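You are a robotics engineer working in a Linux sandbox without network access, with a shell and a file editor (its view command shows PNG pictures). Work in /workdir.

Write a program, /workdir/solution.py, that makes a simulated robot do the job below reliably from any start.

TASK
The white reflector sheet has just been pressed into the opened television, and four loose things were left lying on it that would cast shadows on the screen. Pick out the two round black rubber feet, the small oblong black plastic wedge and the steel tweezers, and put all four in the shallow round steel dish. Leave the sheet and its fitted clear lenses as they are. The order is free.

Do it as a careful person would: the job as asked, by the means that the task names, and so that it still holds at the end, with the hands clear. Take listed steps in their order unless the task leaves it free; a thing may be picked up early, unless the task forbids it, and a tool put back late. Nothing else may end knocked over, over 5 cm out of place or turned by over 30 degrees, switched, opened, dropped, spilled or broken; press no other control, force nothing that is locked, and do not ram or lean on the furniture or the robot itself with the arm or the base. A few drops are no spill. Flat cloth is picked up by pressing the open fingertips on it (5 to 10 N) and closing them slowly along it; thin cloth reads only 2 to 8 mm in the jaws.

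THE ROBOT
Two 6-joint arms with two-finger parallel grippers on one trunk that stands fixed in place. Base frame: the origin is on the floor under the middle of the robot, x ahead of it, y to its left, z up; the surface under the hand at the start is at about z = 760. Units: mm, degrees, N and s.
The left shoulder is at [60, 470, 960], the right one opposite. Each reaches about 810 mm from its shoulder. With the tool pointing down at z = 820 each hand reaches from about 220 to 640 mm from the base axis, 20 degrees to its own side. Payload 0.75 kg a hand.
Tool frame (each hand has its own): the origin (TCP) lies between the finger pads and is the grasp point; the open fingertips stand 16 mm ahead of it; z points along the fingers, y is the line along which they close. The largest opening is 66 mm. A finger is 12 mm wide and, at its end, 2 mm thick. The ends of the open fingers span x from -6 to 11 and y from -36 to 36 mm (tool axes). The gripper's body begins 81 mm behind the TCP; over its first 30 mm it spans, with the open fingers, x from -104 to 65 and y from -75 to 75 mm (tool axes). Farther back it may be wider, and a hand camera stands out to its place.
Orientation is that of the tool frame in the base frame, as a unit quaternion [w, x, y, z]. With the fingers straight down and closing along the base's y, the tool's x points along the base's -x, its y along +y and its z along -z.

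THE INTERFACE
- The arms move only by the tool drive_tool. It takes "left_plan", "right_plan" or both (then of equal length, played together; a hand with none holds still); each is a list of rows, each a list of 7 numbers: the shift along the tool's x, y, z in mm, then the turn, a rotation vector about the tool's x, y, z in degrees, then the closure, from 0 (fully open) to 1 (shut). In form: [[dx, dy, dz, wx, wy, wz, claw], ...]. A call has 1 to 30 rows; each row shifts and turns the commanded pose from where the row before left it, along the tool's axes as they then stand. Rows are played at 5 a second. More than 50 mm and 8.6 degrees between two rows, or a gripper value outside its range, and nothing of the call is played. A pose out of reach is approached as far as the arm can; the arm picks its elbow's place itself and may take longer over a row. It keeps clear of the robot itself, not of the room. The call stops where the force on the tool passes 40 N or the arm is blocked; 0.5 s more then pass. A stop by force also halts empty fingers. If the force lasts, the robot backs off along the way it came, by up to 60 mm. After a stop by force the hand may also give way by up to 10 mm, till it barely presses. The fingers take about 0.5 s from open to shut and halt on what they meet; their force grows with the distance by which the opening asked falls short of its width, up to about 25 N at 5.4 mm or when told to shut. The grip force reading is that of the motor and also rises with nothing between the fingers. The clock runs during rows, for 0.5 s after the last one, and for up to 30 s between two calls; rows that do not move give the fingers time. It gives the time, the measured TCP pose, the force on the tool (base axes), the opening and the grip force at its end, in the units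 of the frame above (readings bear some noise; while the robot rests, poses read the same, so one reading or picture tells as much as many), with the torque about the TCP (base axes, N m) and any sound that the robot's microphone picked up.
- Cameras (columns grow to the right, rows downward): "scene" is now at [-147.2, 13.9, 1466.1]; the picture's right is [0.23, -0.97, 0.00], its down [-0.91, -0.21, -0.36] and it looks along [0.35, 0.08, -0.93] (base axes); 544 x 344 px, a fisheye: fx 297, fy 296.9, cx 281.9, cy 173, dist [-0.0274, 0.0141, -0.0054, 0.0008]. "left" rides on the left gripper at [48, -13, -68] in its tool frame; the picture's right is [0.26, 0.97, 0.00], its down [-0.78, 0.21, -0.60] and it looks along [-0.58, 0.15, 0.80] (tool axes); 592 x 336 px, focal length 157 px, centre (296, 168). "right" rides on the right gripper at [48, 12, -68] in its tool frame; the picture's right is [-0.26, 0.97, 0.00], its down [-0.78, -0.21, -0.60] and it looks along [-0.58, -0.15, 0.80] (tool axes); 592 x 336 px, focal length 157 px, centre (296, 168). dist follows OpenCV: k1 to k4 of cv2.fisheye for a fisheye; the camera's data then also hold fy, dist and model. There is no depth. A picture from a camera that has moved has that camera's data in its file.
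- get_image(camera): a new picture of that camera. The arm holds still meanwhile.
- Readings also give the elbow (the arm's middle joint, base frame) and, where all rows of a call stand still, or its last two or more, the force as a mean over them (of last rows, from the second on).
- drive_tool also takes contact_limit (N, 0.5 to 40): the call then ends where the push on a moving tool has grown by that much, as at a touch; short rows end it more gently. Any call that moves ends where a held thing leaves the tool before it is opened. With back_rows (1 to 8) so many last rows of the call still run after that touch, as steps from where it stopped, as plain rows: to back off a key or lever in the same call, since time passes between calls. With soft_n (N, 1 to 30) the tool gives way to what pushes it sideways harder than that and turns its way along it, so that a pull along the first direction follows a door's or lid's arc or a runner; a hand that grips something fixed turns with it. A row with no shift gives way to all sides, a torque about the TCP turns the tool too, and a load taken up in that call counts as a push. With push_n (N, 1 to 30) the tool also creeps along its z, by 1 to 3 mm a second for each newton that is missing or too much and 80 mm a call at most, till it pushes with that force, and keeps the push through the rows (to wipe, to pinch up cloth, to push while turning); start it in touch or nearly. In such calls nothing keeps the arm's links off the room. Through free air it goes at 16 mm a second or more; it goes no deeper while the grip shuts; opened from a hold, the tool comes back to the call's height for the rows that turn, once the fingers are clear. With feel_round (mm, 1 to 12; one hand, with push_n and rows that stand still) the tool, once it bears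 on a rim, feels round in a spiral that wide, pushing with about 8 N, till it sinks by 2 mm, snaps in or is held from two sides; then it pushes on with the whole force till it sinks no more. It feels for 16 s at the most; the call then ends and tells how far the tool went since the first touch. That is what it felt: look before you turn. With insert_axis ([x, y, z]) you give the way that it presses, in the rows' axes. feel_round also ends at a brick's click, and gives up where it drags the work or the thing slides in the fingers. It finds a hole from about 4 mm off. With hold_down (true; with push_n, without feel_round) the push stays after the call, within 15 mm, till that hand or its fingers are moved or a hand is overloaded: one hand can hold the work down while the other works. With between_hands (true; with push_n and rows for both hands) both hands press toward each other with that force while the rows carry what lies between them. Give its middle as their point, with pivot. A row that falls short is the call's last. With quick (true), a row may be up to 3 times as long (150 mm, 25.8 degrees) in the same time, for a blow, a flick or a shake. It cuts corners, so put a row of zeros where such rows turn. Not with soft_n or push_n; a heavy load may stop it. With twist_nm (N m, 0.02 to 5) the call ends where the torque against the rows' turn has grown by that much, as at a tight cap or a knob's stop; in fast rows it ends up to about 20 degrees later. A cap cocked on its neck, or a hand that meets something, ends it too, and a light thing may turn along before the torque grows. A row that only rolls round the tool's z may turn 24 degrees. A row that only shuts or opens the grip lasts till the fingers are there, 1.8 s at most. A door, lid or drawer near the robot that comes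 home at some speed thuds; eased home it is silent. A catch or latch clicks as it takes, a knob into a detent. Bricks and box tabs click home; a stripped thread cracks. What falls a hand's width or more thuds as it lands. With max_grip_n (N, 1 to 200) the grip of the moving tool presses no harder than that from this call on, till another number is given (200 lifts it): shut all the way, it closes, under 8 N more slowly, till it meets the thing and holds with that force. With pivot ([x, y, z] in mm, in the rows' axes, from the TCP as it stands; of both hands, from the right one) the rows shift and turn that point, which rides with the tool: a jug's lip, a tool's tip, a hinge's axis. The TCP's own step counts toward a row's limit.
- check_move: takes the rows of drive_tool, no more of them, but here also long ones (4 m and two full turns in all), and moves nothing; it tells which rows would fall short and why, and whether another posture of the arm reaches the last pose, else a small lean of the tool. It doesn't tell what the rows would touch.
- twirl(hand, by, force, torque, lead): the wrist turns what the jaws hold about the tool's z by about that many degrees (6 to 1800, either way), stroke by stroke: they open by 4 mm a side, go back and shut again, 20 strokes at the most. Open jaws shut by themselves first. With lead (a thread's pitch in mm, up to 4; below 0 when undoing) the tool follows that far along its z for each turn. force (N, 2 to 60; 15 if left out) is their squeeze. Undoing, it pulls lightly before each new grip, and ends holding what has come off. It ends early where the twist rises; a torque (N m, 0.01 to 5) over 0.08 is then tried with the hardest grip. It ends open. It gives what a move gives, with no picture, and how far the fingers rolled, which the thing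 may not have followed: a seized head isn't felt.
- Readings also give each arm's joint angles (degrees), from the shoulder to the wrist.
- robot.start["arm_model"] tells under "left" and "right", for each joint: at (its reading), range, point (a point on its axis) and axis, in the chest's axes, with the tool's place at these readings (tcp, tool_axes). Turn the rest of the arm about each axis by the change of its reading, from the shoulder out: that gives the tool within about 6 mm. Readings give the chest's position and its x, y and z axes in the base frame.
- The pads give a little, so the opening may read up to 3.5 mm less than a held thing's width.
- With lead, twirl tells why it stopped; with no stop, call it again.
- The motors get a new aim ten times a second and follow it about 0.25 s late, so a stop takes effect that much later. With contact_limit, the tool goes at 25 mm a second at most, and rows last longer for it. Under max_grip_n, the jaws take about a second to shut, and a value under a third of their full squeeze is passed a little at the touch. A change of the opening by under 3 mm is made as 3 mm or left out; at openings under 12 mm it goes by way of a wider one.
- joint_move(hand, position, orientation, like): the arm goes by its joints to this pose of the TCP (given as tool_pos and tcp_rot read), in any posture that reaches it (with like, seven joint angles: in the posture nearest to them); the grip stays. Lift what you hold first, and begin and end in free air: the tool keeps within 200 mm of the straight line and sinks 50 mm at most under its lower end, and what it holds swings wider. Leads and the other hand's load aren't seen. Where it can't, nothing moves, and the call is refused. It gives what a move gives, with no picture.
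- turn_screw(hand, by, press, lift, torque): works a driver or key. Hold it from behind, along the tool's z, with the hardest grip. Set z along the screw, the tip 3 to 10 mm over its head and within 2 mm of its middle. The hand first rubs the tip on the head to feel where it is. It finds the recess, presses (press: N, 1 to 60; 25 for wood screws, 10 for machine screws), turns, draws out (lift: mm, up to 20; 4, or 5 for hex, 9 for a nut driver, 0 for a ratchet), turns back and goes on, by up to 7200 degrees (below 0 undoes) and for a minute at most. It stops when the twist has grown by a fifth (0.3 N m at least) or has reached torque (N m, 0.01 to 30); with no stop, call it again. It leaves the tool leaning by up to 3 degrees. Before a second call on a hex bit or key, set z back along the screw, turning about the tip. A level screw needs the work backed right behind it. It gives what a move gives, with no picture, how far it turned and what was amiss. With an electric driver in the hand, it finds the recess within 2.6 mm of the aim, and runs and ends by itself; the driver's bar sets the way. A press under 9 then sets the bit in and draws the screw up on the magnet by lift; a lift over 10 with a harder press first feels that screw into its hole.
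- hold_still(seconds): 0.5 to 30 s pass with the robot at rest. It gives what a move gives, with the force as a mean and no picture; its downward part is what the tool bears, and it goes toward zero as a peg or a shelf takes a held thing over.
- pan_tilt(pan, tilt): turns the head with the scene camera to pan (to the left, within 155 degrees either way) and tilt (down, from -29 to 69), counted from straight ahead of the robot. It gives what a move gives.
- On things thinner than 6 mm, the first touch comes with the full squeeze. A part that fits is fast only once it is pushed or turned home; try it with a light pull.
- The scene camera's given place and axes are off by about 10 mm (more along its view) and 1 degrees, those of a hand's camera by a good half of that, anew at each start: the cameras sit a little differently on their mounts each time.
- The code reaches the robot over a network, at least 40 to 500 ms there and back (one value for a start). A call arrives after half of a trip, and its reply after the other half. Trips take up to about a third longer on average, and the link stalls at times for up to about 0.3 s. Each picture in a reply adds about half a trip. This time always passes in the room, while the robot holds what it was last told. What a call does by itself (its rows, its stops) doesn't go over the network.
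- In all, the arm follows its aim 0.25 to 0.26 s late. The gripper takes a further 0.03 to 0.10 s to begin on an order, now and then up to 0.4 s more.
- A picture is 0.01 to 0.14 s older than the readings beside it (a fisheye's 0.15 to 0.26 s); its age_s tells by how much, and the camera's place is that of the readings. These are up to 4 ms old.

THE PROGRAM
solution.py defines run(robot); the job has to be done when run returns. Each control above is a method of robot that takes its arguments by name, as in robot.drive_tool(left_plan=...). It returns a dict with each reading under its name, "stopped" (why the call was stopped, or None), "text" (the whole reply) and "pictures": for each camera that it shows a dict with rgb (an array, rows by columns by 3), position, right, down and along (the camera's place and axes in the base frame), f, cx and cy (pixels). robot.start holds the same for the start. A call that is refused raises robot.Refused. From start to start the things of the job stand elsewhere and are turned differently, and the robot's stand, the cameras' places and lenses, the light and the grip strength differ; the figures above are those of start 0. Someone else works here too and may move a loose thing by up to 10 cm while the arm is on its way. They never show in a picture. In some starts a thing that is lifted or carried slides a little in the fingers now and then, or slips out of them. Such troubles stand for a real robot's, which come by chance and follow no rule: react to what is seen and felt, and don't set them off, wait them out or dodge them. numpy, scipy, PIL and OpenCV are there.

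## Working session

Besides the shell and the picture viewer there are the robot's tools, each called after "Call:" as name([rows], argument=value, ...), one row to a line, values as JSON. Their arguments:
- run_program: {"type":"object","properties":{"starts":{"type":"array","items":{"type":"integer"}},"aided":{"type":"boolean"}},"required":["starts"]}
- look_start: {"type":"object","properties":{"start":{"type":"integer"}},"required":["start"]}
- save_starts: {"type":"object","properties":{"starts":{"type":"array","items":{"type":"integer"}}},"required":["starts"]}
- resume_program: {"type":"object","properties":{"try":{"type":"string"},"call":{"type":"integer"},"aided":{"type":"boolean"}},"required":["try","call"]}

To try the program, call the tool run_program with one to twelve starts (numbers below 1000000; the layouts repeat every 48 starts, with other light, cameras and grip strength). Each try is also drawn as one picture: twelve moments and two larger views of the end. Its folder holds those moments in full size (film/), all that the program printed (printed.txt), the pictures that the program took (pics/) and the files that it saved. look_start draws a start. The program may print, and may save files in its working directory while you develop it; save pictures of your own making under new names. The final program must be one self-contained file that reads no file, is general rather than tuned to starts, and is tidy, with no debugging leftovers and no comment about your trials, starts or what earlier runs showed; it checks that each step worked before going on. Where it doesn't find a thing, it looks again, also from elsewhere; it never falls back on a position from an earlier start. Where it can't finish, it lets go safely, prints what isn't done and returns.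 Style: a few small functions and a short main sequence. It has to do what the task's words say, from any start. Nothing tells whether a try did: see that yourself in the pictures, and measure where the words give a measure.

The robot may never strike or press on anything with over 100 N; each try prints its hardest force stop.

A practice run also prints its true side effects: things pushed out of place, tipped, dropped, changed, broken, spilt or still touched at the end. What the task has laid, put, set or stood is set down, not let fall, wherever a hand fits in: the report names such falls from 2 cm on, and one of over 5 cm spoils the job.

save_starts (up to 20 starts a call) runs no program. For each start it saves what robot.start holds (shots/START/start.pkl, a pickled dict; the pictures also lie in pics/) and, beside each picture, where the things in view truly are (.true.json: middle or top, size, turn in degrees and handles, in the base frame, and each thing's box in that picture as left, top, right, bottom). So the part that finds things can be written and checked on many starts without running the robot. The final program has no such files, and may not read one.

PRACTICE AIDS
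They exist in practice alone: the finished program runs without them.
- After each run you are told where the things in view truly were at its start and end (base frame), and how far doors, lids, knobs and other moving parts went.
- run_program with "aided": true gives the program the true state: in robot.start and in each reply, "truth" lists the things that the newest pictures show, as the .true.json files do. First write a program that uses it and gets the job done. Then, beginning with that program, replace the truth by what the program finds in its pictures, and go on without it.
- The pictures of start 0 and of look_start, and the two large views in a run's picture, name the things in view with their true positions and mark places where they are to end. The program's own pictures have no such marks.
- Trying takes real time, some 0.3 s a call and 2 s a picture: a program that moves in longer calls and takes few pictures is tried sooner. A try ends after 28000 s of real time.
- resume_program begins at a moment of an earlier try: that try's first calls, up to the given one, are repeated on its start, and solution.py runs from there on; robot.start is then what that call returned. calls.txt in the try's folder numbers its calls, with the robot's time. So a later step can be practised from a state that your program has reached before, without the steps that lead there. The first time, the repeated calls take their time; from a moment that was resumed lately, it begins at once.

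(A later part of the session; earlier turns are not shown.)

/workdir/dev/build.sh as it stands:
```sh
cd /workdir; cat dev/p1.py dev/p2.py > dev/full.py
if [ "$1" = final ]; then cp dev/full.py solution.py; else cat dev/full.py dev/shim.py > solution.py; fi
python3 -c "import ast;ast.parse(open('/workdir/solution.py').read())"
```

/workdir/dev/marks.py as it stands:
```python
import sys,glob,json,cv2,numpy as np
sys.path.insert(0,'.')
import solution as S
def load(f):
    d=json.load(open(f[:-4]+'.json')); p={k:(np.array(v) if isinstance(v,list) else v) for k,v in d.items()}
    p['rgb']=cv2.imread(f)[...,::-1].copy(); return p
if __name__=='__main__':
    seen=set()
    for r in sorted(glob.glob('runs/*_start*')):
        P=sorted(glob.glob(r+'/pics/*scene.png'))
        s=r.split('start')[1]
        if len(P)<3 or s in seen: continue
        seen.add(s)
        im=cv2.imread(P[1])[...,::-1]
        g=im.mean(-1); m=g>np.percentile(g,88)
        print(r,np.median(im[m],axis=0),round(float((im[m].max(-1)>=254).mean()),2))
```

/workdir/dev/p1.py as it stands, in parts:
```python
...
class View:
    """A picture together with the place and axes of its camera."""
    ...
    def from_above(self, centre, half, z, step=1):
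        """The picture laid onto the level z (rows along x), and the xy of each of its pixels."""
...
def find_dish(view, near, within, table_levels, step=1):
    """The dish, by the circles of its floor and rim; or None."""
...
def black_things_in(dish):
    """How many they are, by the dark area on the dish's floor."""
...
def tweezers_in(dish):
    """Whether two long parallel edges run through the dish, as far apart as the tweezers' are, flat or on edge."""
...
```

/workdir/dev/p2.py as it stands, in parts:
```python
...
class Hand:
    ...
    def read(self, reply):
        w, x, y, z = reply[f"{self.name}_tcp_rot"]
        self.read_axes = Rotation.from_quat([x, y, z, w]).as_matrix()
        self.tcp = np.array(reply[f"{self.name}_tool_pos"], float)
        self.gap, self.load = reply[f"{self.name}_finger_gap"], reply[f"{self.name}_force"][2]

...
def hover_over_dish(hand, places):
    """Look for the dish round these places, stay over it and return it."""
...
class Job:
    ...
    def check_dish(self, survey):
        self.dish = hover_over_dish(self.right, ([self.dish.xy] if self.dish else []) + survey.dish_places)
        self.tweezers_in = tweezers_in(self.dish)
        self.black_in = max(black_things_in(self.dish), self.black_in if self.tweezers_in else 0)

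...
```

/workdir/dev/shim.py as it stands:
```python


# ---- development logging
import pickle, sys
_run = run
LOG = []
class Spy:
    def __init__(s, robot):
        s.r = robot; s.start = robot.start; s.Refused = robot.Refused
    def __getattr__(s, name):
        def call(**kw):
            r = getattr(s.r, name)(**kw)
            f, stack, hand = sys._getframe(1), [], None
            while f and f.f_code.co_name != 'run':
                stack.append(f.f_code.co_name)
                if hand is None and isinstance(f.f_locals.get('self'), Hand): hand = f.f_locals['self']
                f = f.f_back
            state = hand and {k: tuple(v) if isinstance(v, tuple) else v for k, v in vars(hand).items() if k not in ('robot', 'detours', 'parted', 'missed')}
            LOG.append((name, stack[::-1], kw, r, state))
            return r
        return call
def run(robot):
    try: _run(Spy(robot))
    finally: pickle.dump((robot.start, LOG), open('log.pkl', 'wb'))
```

View /workdir/dev/m_small.png

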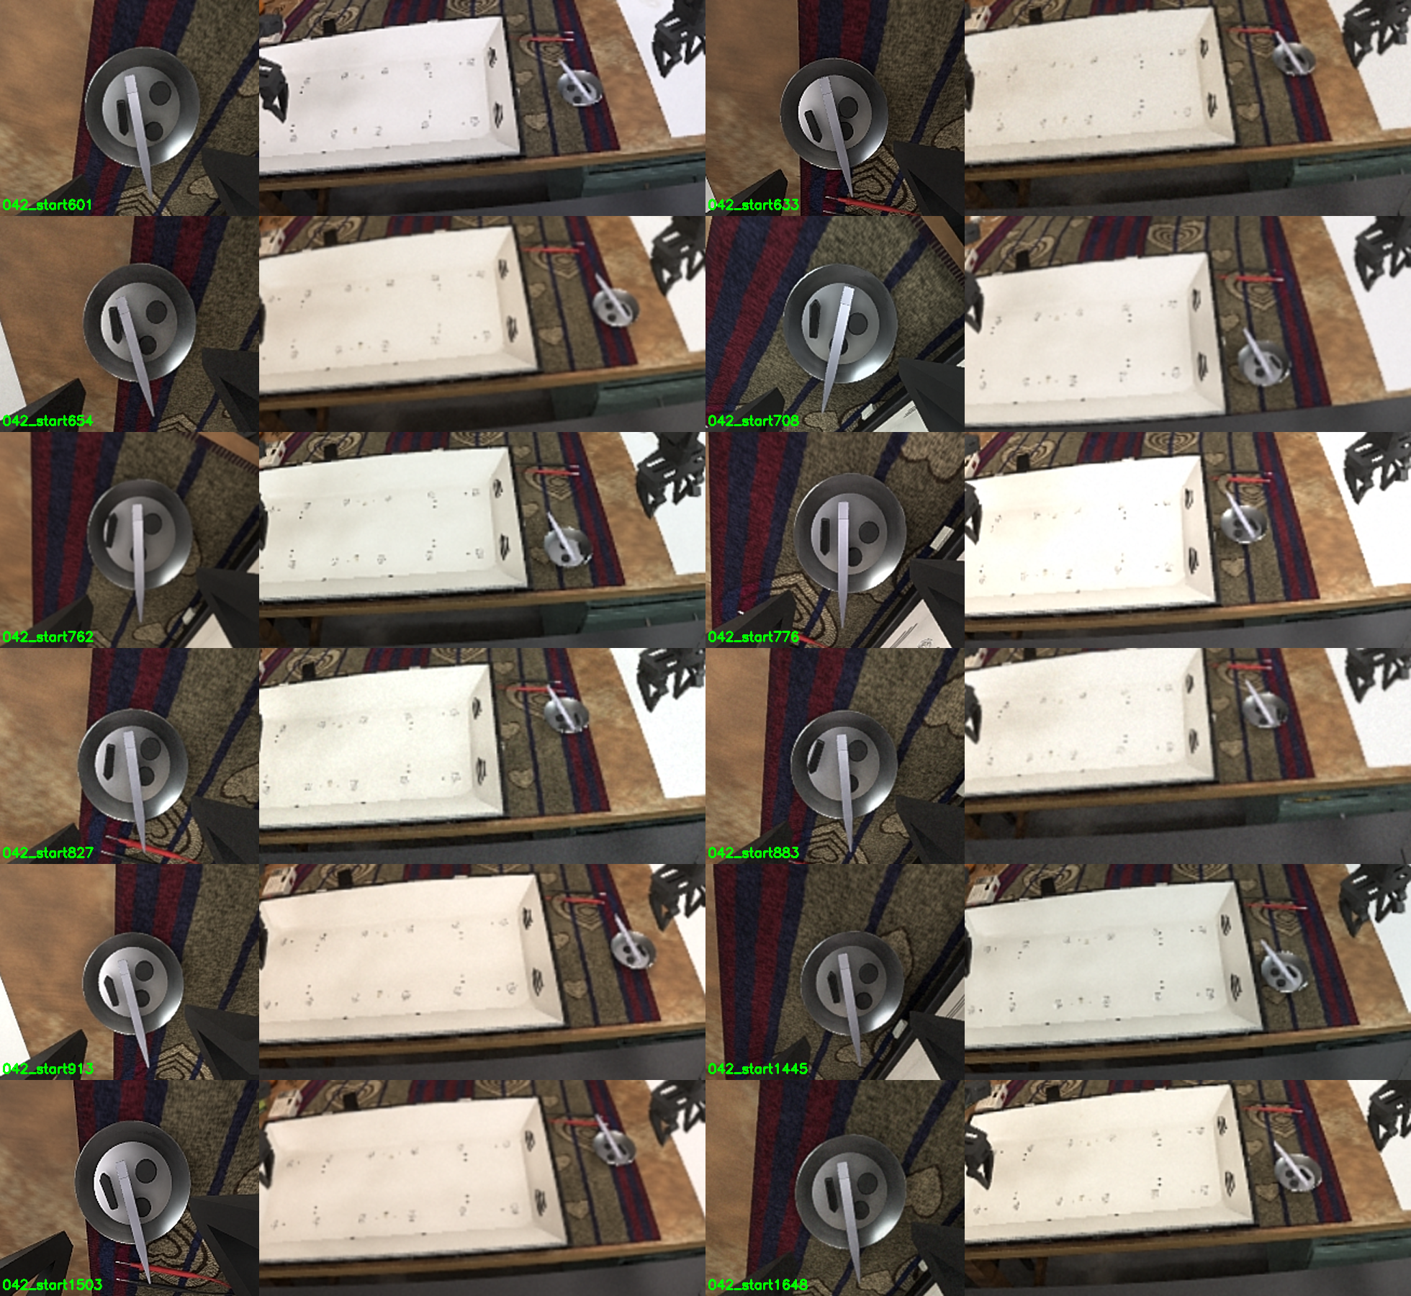

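View /workdir/runs/042_start1503/film.png

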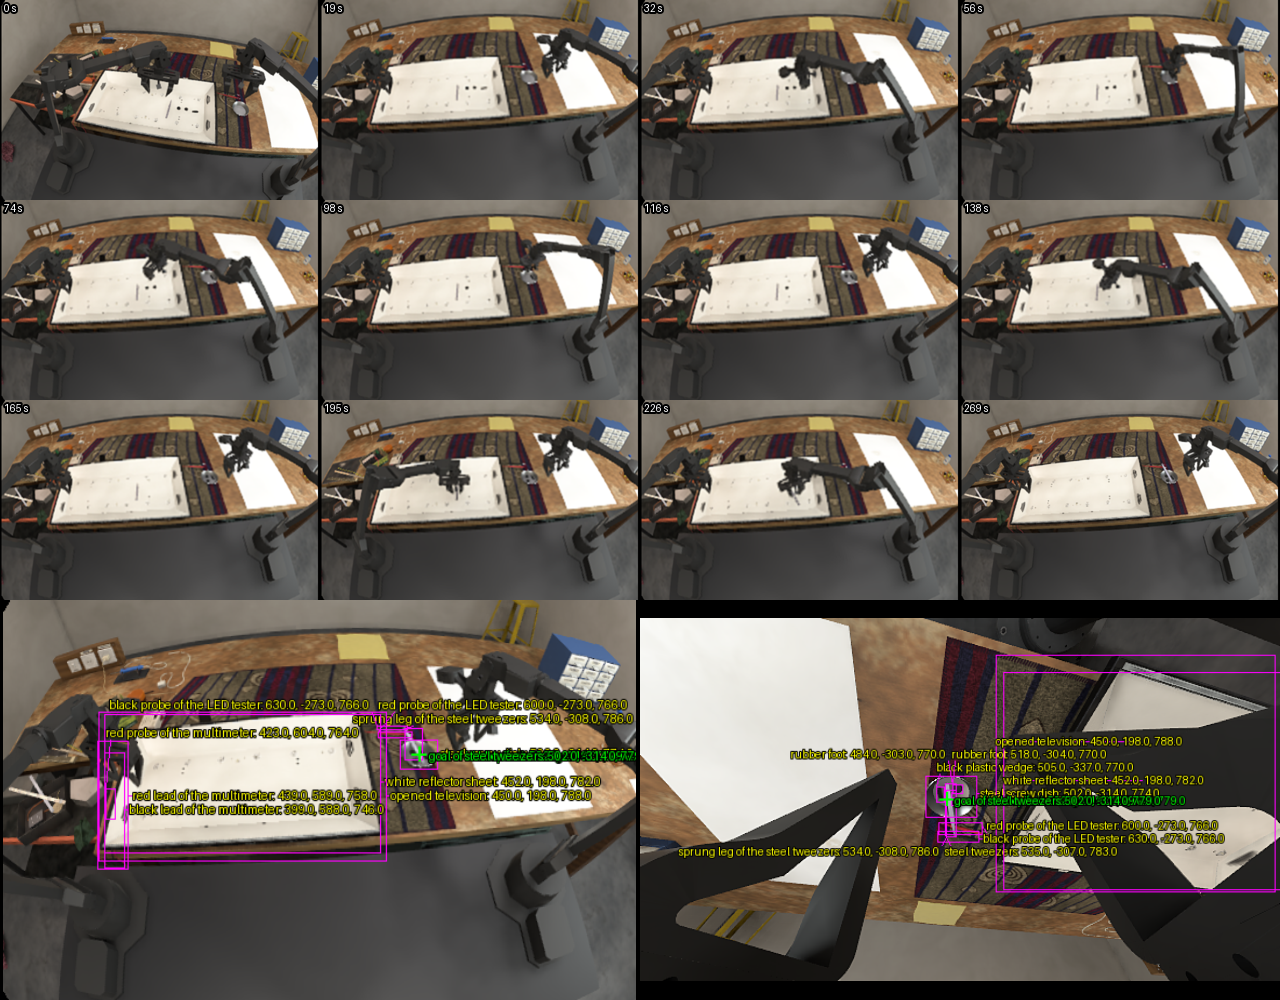

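```bash
cd /workdir && cp solution.py dev/solution_042.py && cp dev/p1.py dev/p1_042.py && cp dev/p2.py dev/p2_042.py && cat > solution.py <<'E'
def show(reply):
    for t in reply.get("truth") or []:
        if isinstance(t, dict) and any(k in t["name"] for k in ("tweezers", "dish")):
            print(reply["time"], {k: v for k, v in t.items() if k != "box"})


def run(robot):
    for wait in (0.5, 1, 2, 3, 5, 10, 20, 30):
        reply = robot.get_image(camera="right")
        if isinstance(reply.get("truth"), dict):
            reply["truth"] = reply["truth"]["things"]
        show(reply)
        robot.hold_still(seconds=wait)
    show(robot.get_image(camera="right"))
E
grep -n "truth" dev/shim.py | head
```

```text
(no output)
```

Call:
resume_program(try="042_start1503", call=217, aided=true)

```text
start 1503: the program crashed; ended at 266 s after 1 calls; force stops 0; side effects: none; picture: runs/043_start1503/film.png
truly, at the start (base frame, mm): black plastic wedge middle [441.0, -50.0, 777.0], turned -83.0 degrees; steel screw dish middle [501.0, -313.0, 774.0], turned 6.0 degrees; rubber foot middle [450.0, 0.0, 776.0], turned -90.0 degrees; rubber foot middle [450.0, 40.0, 775.0], turned -89.0 degrees; steel tweezers middle [439.0, 92.0, 773.0], turned -4.0 degrees; sprung leg of the steel tweezers middle [438.0, 92.0, 776.0], turned to 3.4 degrees (shut 0.0, open 4.0); white reflector sheet middle [451.0, 199.0, 782.0], its own corners [[251.0, 548.0, 809.0], [251.0, -148.0, 809.0], [652.0, -148.0, 808.0], [652.0, 548.0, 808.0]], 100% lying open; opened television middle [450.0, 198.0, 788.0], turned -90.0 degrees; heart pattern blanket middle [635.0, 93.0, 761.0], its own corners [[260.0, 583.0, 761.0], [260.0, -365.0, 761.0], [1010.0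, -365.0, 761.0], [1010.0, 432.0, 761.0]], 100% lying open; red probe of the LED tester middle [600.0, -273.0, 766.0], turned -98.0 degrees
truly, at the end (base frame, mm): black plastic wedge middle [505.0, -337.0, 770.0], turned -160.0 degrees; steel screw dish middle [502.0, -314.0, 774.0], turned 7.0 degrees; rubber foot middle [518.0, -304.0, 770.0], turned -119.0 degrees; rubber foot middle [484.0, -303.0, 770.0], turned -118.0 degrees; steel tweezers middle [535.0, -307.0, 783.0], turned 20.0 degrees; sprung leg of the steel tweezers middle [534.0, -308.0, 786.0], turned to 3.4 degrees (shut 0.0, open 4.0); red probe of the LED tester middle [600.0, -273.0, 766.0], turned -98.0 degrees; black probe of the LED tester middle [630.0, -273.0, 766.0], turned -98.0 degrees; white reflector sheet middle [452.0, 198.0, 782.0], its own corners [[251.0, 546.0, 809.0], [252.0, -150.0, 808.0], [653.0, -149.0, 809.0], [651.0, 547.0, 808.0]], 100% lying open; opened television middle [450.0, 198.0, 788.0], turned -90.0 degrees; black lead of the multimeter middle [399.0, 588.0, 746.0]; red probe of the multimeter middle [423.0, 604.0, 764.0], turned 0.0 degrees; red lead of the multimeter middle [439.0, 589.0, 758.0]; top drawer of the chest middle [418.0, -540.0, 547.0], slid to 0.0 (shut 0.0, open 380.0); white diffuser plate middle [635.0, -695.0, 761.0], turned 0.0 degrees; heart pattern blanket middle [635.0, 93.0, 761.0], its own corners [[260.0, 583.0, 761.0], [260.0, -365.0, 761.0], [1010.0, -365.0, 761.0], [1010.0, 432.0, 761.0]], 100% lying open
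truly, parts that move: sprung leg of the steel tweezers turns from 0 (shut) to 4 (open) degrees: 3.4 at the start, 3.3 to 3.6 on the way, 3.4 at the end; top drawer of the chest slides from 0 (shut) to 380 (open) mm: 0 at the start, 0 to 0 on the way, 0 at the end; second drawer of the chest slides from 0 (shut) to 380 (open) mm: 0 at the start, 0 to 0 on the way, 0 at the end
Traceback (most recent call last):
  File "solution.py", line 12, in run
    show(reply)
    ~~~~^^^^^^^
  File "solution.py", line 4, in show
    print(reply["time"], {k: v for k, v in t.items() if k != "box"})
          ~~~~~^^^^^^^^
KeyError: 'time'
```

```bash
cd /workdir && cat > solution.py <<'E'
def run(robot):
    for wait in (0.5, 1, 1, 1, 1, 1, 1, 1, 2, 3, 5, 10, 20, 30):
        now = robot.hold_still(seconds=wait).get("time")
        truth = robot.get_image(camera="right").get("truth") or []
        for t in truth["things"] if isinstance(truth, dict) else truth:
            if t["name"] in ("steel tweezers", "steel screw dish"):
                print(now, {k: v for k, v in t.items() if "box" not in k})
E
```

```text
(no output)
```

Call:
resume_program(try="042_start1503", call=217, aided=true)

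```text
start 1503: the program ran to its end; ended at 355 s after 28 calls; force stops 0; side effects: none; picture: runs/044_start1503/film.png
truly, at the start (base frame, mm): black plastic wedge middle [441.0, -50.0, 777.0], turned -83.0 degrees; steel screw dish middle [501.0, -313.0, 774.0], turned 6.0 degrees; rubber foot middle [450.0, 0.0, 776.0], turned -90.0 degrees; rubber foot middle [450.0, 40.0, 775.0], turned -89.0 degrees; steel tweezers middle [439.0, 92.0, 773.0], turned -4.0 degrees; sprung leg of the steel tweezers middle [438.0, 92.0, 776.0], turned to 3.4 degrees (shut 0.0, open 4.0); white reflector sheet middle [451.0, 199.0, 782.0], its own corners [[251.0, 548.0, 809.0], [251.0, -148.0, 809.0], [652.0, -148.0, 808.0], [652.0, 548.0, 808.0]], 100% lying open; opened television middle [450.0, 198.0, 788.0], turned -90.0 degrees; heart pattern blanket middle [635.0, 93.0, 761.0], its own corners [[260.0, 583.0, 761.0], [260.0, -365.0, 761.0], [1010.0, -365.0, 761.0], [1010.0, 432.0, 761.0]], 100% lying open; red probe of the LED tester middle [600.0, -273.0, 766.0], turned -98.0 degrees
truly, at the end (base frame, mm): black plastic wedge middle [507.0, -334.0, 770.0], turned -159.0 degrees; steel screw dish middle [503.0, -311.0, 774.0], turned 8.0 degrees; rubber foot middle [519.0, -301.0, 770.0], turned -118.0 degrees; rubber foot middle [486.0, -301.0, 770.0], turned -117.0 degrees; steel tweezers middle [526.0, -309.0, 781.0], turned 19.0 degrees; sprung leg of the steel tweezers middle [525.0, -309.0, 784.0], turned to 3.4 degrees (shut 0.0, open 4.0); red probe of the LED tester middle [600.0, -273.0, 766.0], turned -98.0 degrees; black probe of the LED tester middle [630.0, -273.0, 766.0], turned -98.0 degrees; white reflector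 sheet middle [452.0, 198.0, 782.0], its own corners [[251.0, 546.0, 809.0], [252.0, -150.0, 808.0], [653.0, -149.0, 809.0], [651.0, 547.0, 808.0]], 100% lying open; opened television middle [450.0, 198.0, 788.0], turned -90.0 degrees; black lead of the multimeter middle [399.0, 588.0, 746.0]; red probe of the multimeter middle [423.0, 604.0, 764.0], turned 0.0 degrees; red lead of the multimeter middle [439.0, 589.0, 758.0]; top drawer of the chest middle [418.0, -540.0, 547.0], slid to 0.0 (shut 0.0, open 380.0); white diffuser plate middle [635.0, -695.0, 761.0], turned 0.0 degrees; heart pattern blanket middle [635.0, 93.0, 761.0], its own corners [[260.0, 583.0, 761.0], [260.0, -365.0, 761.0], [1010.0, -365.0, 761.0], [1010.0, 432.0, 761.0]], 100% lying open
truly, parts that move: sprung leg of the steel tweezers turns from 0 (shut) to 4 (open) degrees: 3.4 at the start, 3.4 to 3.4 on the way, 3.4 at the end; top drawer of the chest slides from 0 (shut) to 380 (open) mm: 0 at the start, 0 to 0 on the way, 0 at the end
 'size': [125.0, 10.0, 2.0], 'yaw': 20.0, 'tilt': 14, 'foot_top_z': [766.0, 798.0]}
278.2 {'name': 'steel screw dish', 'centre': [503.0, -313.0, 774.0], 'size': [104.0, 101.0, 23.0], 'yaw': 7.0, 'tilt': 0, 'foot_top_z': [762.0, 786.0]}
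278.2 {'name': 'steel tweezers', 'centre': [532.0, -308.0, 782.0], 'size': [125.0, 10.0, 2.0], 'yaw': 20.0, 'tilt': 14, 'foot_top_z': [766.0, 798.0]}
280.0 {'name': 'steel screw dish', 'centre': [503.0, -313.0, 774.0], 'size': [104.0, 101.0, 23.0], 'yaw': 7.0, 'tilt': 0, 'foot_top_z': [762.0, 786.0]}
280.0 {'name': 'steel tweezers', 'centre': [532.0, -308.0, 782.0], 'size': [125.0, 10.0, 2.0], 'yaw': 20.0, 'tilt': 14, 'foot_top_z': [766.0, 798.0]}
282.9 {'name': 'steel screw dish', 'centre': [503.0, -313.0, 774.0], 'size': [104.0, 101.0, 23.0], 'yaw': 7.0, 'tilt': 0, 'foot_top_z': [762.0, 786.0]}
282.9 {'name': 'steel tweezers', 'centre': [531.0, -308.0, 782.0], 'size': [125.0, 10.0, 2.0], 'yaw': 20.0, 'tilt': 13, 'foot_top_z': [766.0, 797.0]}
286.7 {'name': 'steel screw dish', 'centre': [503.0, -313.0, 774.0], 'size': [104.0, 101.0, 23.0], 'yaw': 7.0, 'tilt': 0, 'foot_top_z': [762.0, 786.0]}
286.7 {'name': 'steel tweezers', 'centre': [530.0, -308.0, 782.0], 'size': [125.0, 10.0, 2.0], 'yaw': 20.0, 'tilt': 13, 'foot_top_z': [766.0, 797.0]}
292.6 {'name': 'steel screw dish', 'centre': [504.0, -312.0, 774.0], 'size': [104.0, 101.0, 23.0], 'yaw': 7.0, 'tilt': 0, 'foot_top_z': [762.0, 786.0]}
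292.6 {'name': 'steel tweezers', 'centre': [529.0, -308.0, 781.0], 'size': [125.0, 10.0, 2.0], 'yaw': 20.0, 'tilt': 13, 'foot_top_z': [766.0, 796.0]}
303.4 {'name': 'steel screw dish', 'centre': [504.0, -312.0, 774.0], 'size': [104.0, 101.0, 23.0], 'yaw': 7.0, 'tilt': 0, 'foot_top_z': [762.0, 786.0]}
303.4 {'name': 'steel tweezers', 'centre': [527.0, -309.0, 781.0], 'size': [125.0, 10.0, 2.0], 'yaw': 20.0, 'tilt': 13, 'foot_top_z': [766.0, 796.0]}
324.2 {'name': 'steel screw dish', 'centre': [503.0, -311.0, 774.0], 'size': [104.0, 101.0, 23.0], 'yaw': 8.0, 'tilt': 0, 'foot_top_z': [762.0, 786.0]}
324.2 {'name': 'steel tweezers', 'centre': [526.0, -308.0, 781.0], 'size': [125.0, 10.0, 2.0], 'yaw': 20.0, 'tilt': 13, 'foot_top_z': [766.0, 796.0]}
355.1 {'name': 'steel screw dish', 'centre': [503.0, -311.0, 774.0], 'size': [104.0, 101.0, 23.0], 'yaw': 8.0, 'tilt': 0, 'foot_top_z': [762.0, 786.0]}
355.1 {'name': 'steel tweezers', 'centre': [526.0, -309.0, 781.0], 'size': [125.0, 10.0, 2.0], 'yaw': 19.0, 'tilt': 13, 'foot_top_z': [766.0, 796.0]}
```

```bash
cd /workdir && cp dev/solution_042.py solution.py && grep tweezers runs/044_start1503/printed.txt; grep -c . runs/044_start1503/printed.txt; cat dev/shim.py
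```

```text
267.1 {'name': 'steel tweezers', 'centre': [535.0, -307.0, 783.0], 'size': [125.0, 10.0, 2.0], 'yaw': 20.0, 'tilt': 14, 'foot_top_z': [766.0, 800.0]}
269.0 {'name': 'steel tweezers', 'centre': [535.0, -307.0, 783.0], 'size': [125.0, 10.0, 2.0], 'yaw': 20.0, 'tilt': 14, 'foot_top_z': [766.0, 799.0]}
270.8 {'name': 'steel tweezers', 'centre': [534.0, -307.0, 783.0], 'size': [125.0, 10.0, 2.0], 'yaw': 20.0, 'tilt': 14, 'foot_top_z': [766.0, 799.0]}
272.6 {'name': 'steel tweezers', 'centre': [534.0, -308.0, 782.0], 'size': [125.0, 10.0, 2.0], 'yaw': 20.0, 'tilt': 14, 'foot_top_z': [766.0, 799.0]}
274.4 {'name': 'steel tweezers', 'centre': [533.0, -308.0, 782.0], 'size': [125.0, 10.0, 2.0], 'yaw': 20.0, 'tilt': 14, 'foot_top_z': [766.0, 798.0]}
276.4 {'name': 'steel tweezers', 'centre': [532.0, -308.0, 782.0], 'size': [125.0, 10.0, 2.0], 'yaw': 20.0, 'tilt': 14, 'foot_top_z': [766.0, 798.0]}
278.2 {'name': 'steel tweezers', 'centre': [532.0, -308.0, 782.0], 'size': [125.0, 10.0, 2.0], 'yaw': 20.0, 'tilt': 14, 'foot_top_z': [766.0, 798.0]}
280.0 {'name': 'steel tweezers', 'centre': [532.0, -308.0, 782.0], 'size': [125.0, 10.0, 2.0], 'yaw': 20.0, 'tilt': 14, 'foot_top_z': [766.0, 798.0]}
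282.9 {'name': 'steel tweezers', 'centre': [531.0, -308.0, 782.0], 'size': [125.0, 10.0, 2.0], 'yaw': 20.0, 'tilt': 13, 'foot_top_z': [766.0, 797.0]}
286.7 {'name': 'steel tweezers', 'centre': [530.0, -308.0, 782.0], 'size': [125.0, 10.0, 2.0], 'yaw': 20.0, 'tilt': 13, 'foot_top_z': [766.0, 797.0]}
292.6 {'name': 'steel tweezers', 'centre': [529.0, -308.0, 781.0], 'size': [125.0, 10.0, 2.0], 'yaw': 20.0, 'tilt': 13, 'foot_top_z': [766.0, 796.0]}
303.4 {'name': 'steel tweezers', 'centre': [527.0, -309.0, 781.0], 'size': [125.0, 10.0, 2.0], 'yaw': 20.0, 'tilt': 13, 'foot_top_z': [766.0, 796.0]}
324.2 {'name': 'steel tweezers', 'centre': [526.0, -308.0, 781.0], 'size': [125.0, 10.0, 2.0], 'yaw': 20.0, 'tilt': 13, 'foot_top_z': [766.0, 796.0]}
355.1 {'name': 'steel tweezers', 'centre': [526.0, -309.0, 781.0], 'size': [125.0, 10.0, 2.0], 'yaw': 19.0, 'tilt': 13, 'foot_top_z': [766.0, 796.0]}
28


# ---- development logging
import pickle, sys
_run = run
LOG = []
class Spy:
    def __init__(s, robot):
        s.r = robot; s.start = robot.start; s.Refused = robot.Refused
    def __getattr__(s, name):
        def call(**kw):
            r = getattr(s.r, name)(**kw)
            f, stack, hand = sys._getframe(1), [], None
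            while f and f.f_code.co_name != 'run':
                stack.append(f.f_code.co_name)
                if hand is None and isinstance(f.f_locals.get('self'), Hand): hand = f.f_locals['self']
                f = f.f_back
            state = hand and {k: tuple(v) if isinstance(v, tuple) else v for k, v in vars(hand).items() if k not in ('robot', 'detours', 'parted', 'missed')}
            LOG.append((name, stack[::-1], kw, r, state))
            return r
        return call
def run(robot):
    try: _run(Spy(robot))
    finally: pickle.dump((robot.start, LOG), open('log.pkl', 'wb'))
```

```bash
cd /workdir && python - <<'E'
import sys,glob,numpy as np,cv2
sys.path[:0]=['/workdir','/workdir/dev']
import solution as S
from marks import load
P=sorted(glob.glob('runs/044_start1503/pics/*right.png'))[-14:]
T=[267.1,269,270.8,272.6,274.4,276.4,278.2,280,282.9,286.7,292.6,303.4,324.2,355.1]
V=[S.View(load(f)) for f in P]
d=S.find_dish(V[0],(502,-314),60,761+np.arange(-15,16,3)); print(d.xy,d.floor)
L=[np.log(cv2.GaussianBlur(v.from_above(d.xy,100,d.floor+15)[0].mean(-1),(0,0),1.5)+15) for v in V]
ims=[]
for a,b in ((0,1),(0,5),(0,11),(9,11),(10,12),(11,12),(11,13),(12,13)):
    df=L[a]-L[b]; m=np.median(df); df=abs(df-m)
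    print(T[a],T[b],'median %.3f'%m,'max %.2f'%df.max(),[(df>t).sum() for t in (.05,.1,.2,.3)],np.round(V[a].position-V[b].position,2))
    ims.append(np.vstack([np.uint8(V[b].from_above(d.xy,100,d.floor+15)[0].mean(-1)),np.uint8(np.clip(df/.3,0,1)*255)]))
cv2.imwrite('dev/m.png',np.hstack(ims))
E
```

```text
[ 493. -318.] 767
267.1 269 median 0.038 max 0.42 [np.int64(2400), np.int64(922), np.int64(304), np.int64(65)] [-0.4  0.   0. ]
267.1 276.4 median 0.074 max 1.00 [np.int64(12675), np.int64(4333), np.int64(2021), np.int64(1210)] [-1.5 -0.1 -0.2]
267.1 303.4 median 0.046 max 1.38 [np.int64(10190), np.int64(7107), np.int64(4491), np.int64(2903)] [-2.3  0.   1.8]
286.7 303.4 median 0.062 max 0.67 [np.int64(11723), np.int64(3285), np.int64(1151), np.int64(450)] [-0.4 -0.2  1.5]
292.6 324.2 median -0.035 max 0.59 [np.int64(5987), np.int64(2834), np.int64(1027), np.int64(361)] [-0.3  0.   2. ]
303.4 324.2 median -0.081 max 0.37 [np.int64(7794), np.int64(425), np.int64(29), np.int64(5)] [-0.1  0.3  0.9]
303.4 355.1 median -0.067 max 0.47 [np.int64(10278), np.int64(1469), np.int64(447), np.int64(138)] [-0.3  0.7  1.7]
324.2 355.1 median 0.011 max 0.48 [np.int64(2659), np.int64(1064), np.int64(296), np.int64(84)] [-0.2  0.4  0.8]
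```

View /workdir/dev/m.png

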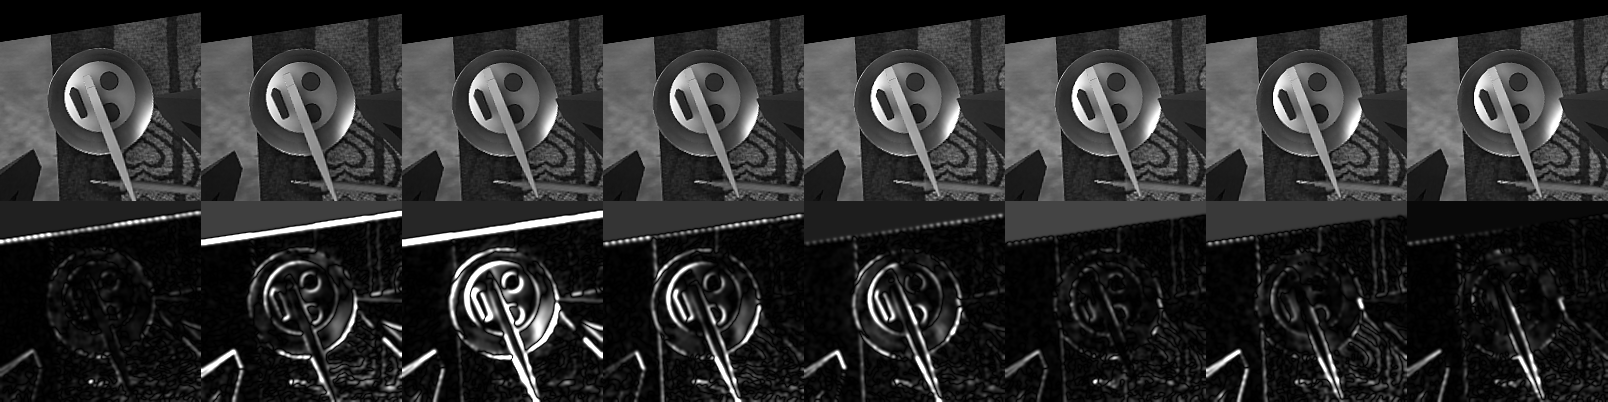

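```bash
cd /workdir && python - <<'E'
def rep(p,a,b):
    s=open(p).read()
    assert s.count(a)==1,a
    open(p,'w').write(s.replace(a,b))
rep('dev/p2.py','''        self.tweezers_in = tweezers_in(self.dish)
''','''        if tweezers_in(self.dish):      # leaning on its rim, they creep till their end meets its wall
            for _ in range(2):
                self.robot.hold_still(seconds=30)
            self.dish = hover_over_dish(self.right, [self.dish.xy])
        self.tweezers_in = tweezers_in(self.dish)
''')
E
sh dev/build.sh final; diff dev/solution_042.py solution.py; python - <<'E'
import sys,glob,numpy as np,cv2
sys.path[:0]=['/workdir','/workdir/dev']
import solution as S
from marks import load
for f in sorted(glob.glob('runs/044_start1503/pics/*right.png'))[-4:]:
    d=S.find_dish(S.View(load(f)),(502,-314),60,761+np.arange(-15,16,3)); print(f,S.tweezers_in(d),S.black_things_in(d))
print([(s,s%48) for s in (1551,1701,1802,1903,2104,2205,2306,2407,2508,2609,2710,2811)])
E
```

```text
777a778,781
>         if tweezers_in(self.dish):      # leaning on its rim, they creep till their end meets its wall
>             for _ in range(2):
>                 self.robot.hold_still(seconds=30)
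>             self.dish = hover_over_dish(self.right, [self.dish.xy])
runs/044_start1503/pics/275_right.png True 3
runs/044_start1503/pics/278_right.png True 3
runs/044_start1503/pics/281_right.png True 3
runs/044_start1503/pics/284_right.png True 3
[(1551, 15), (1701, 21), (1802, 26), (1903, 31), (2104, 40), (2205, 45), (2306, 2), (2407, 7), (2508, 12), (2609, 17), (2710, 22), (2811, 27)]
```

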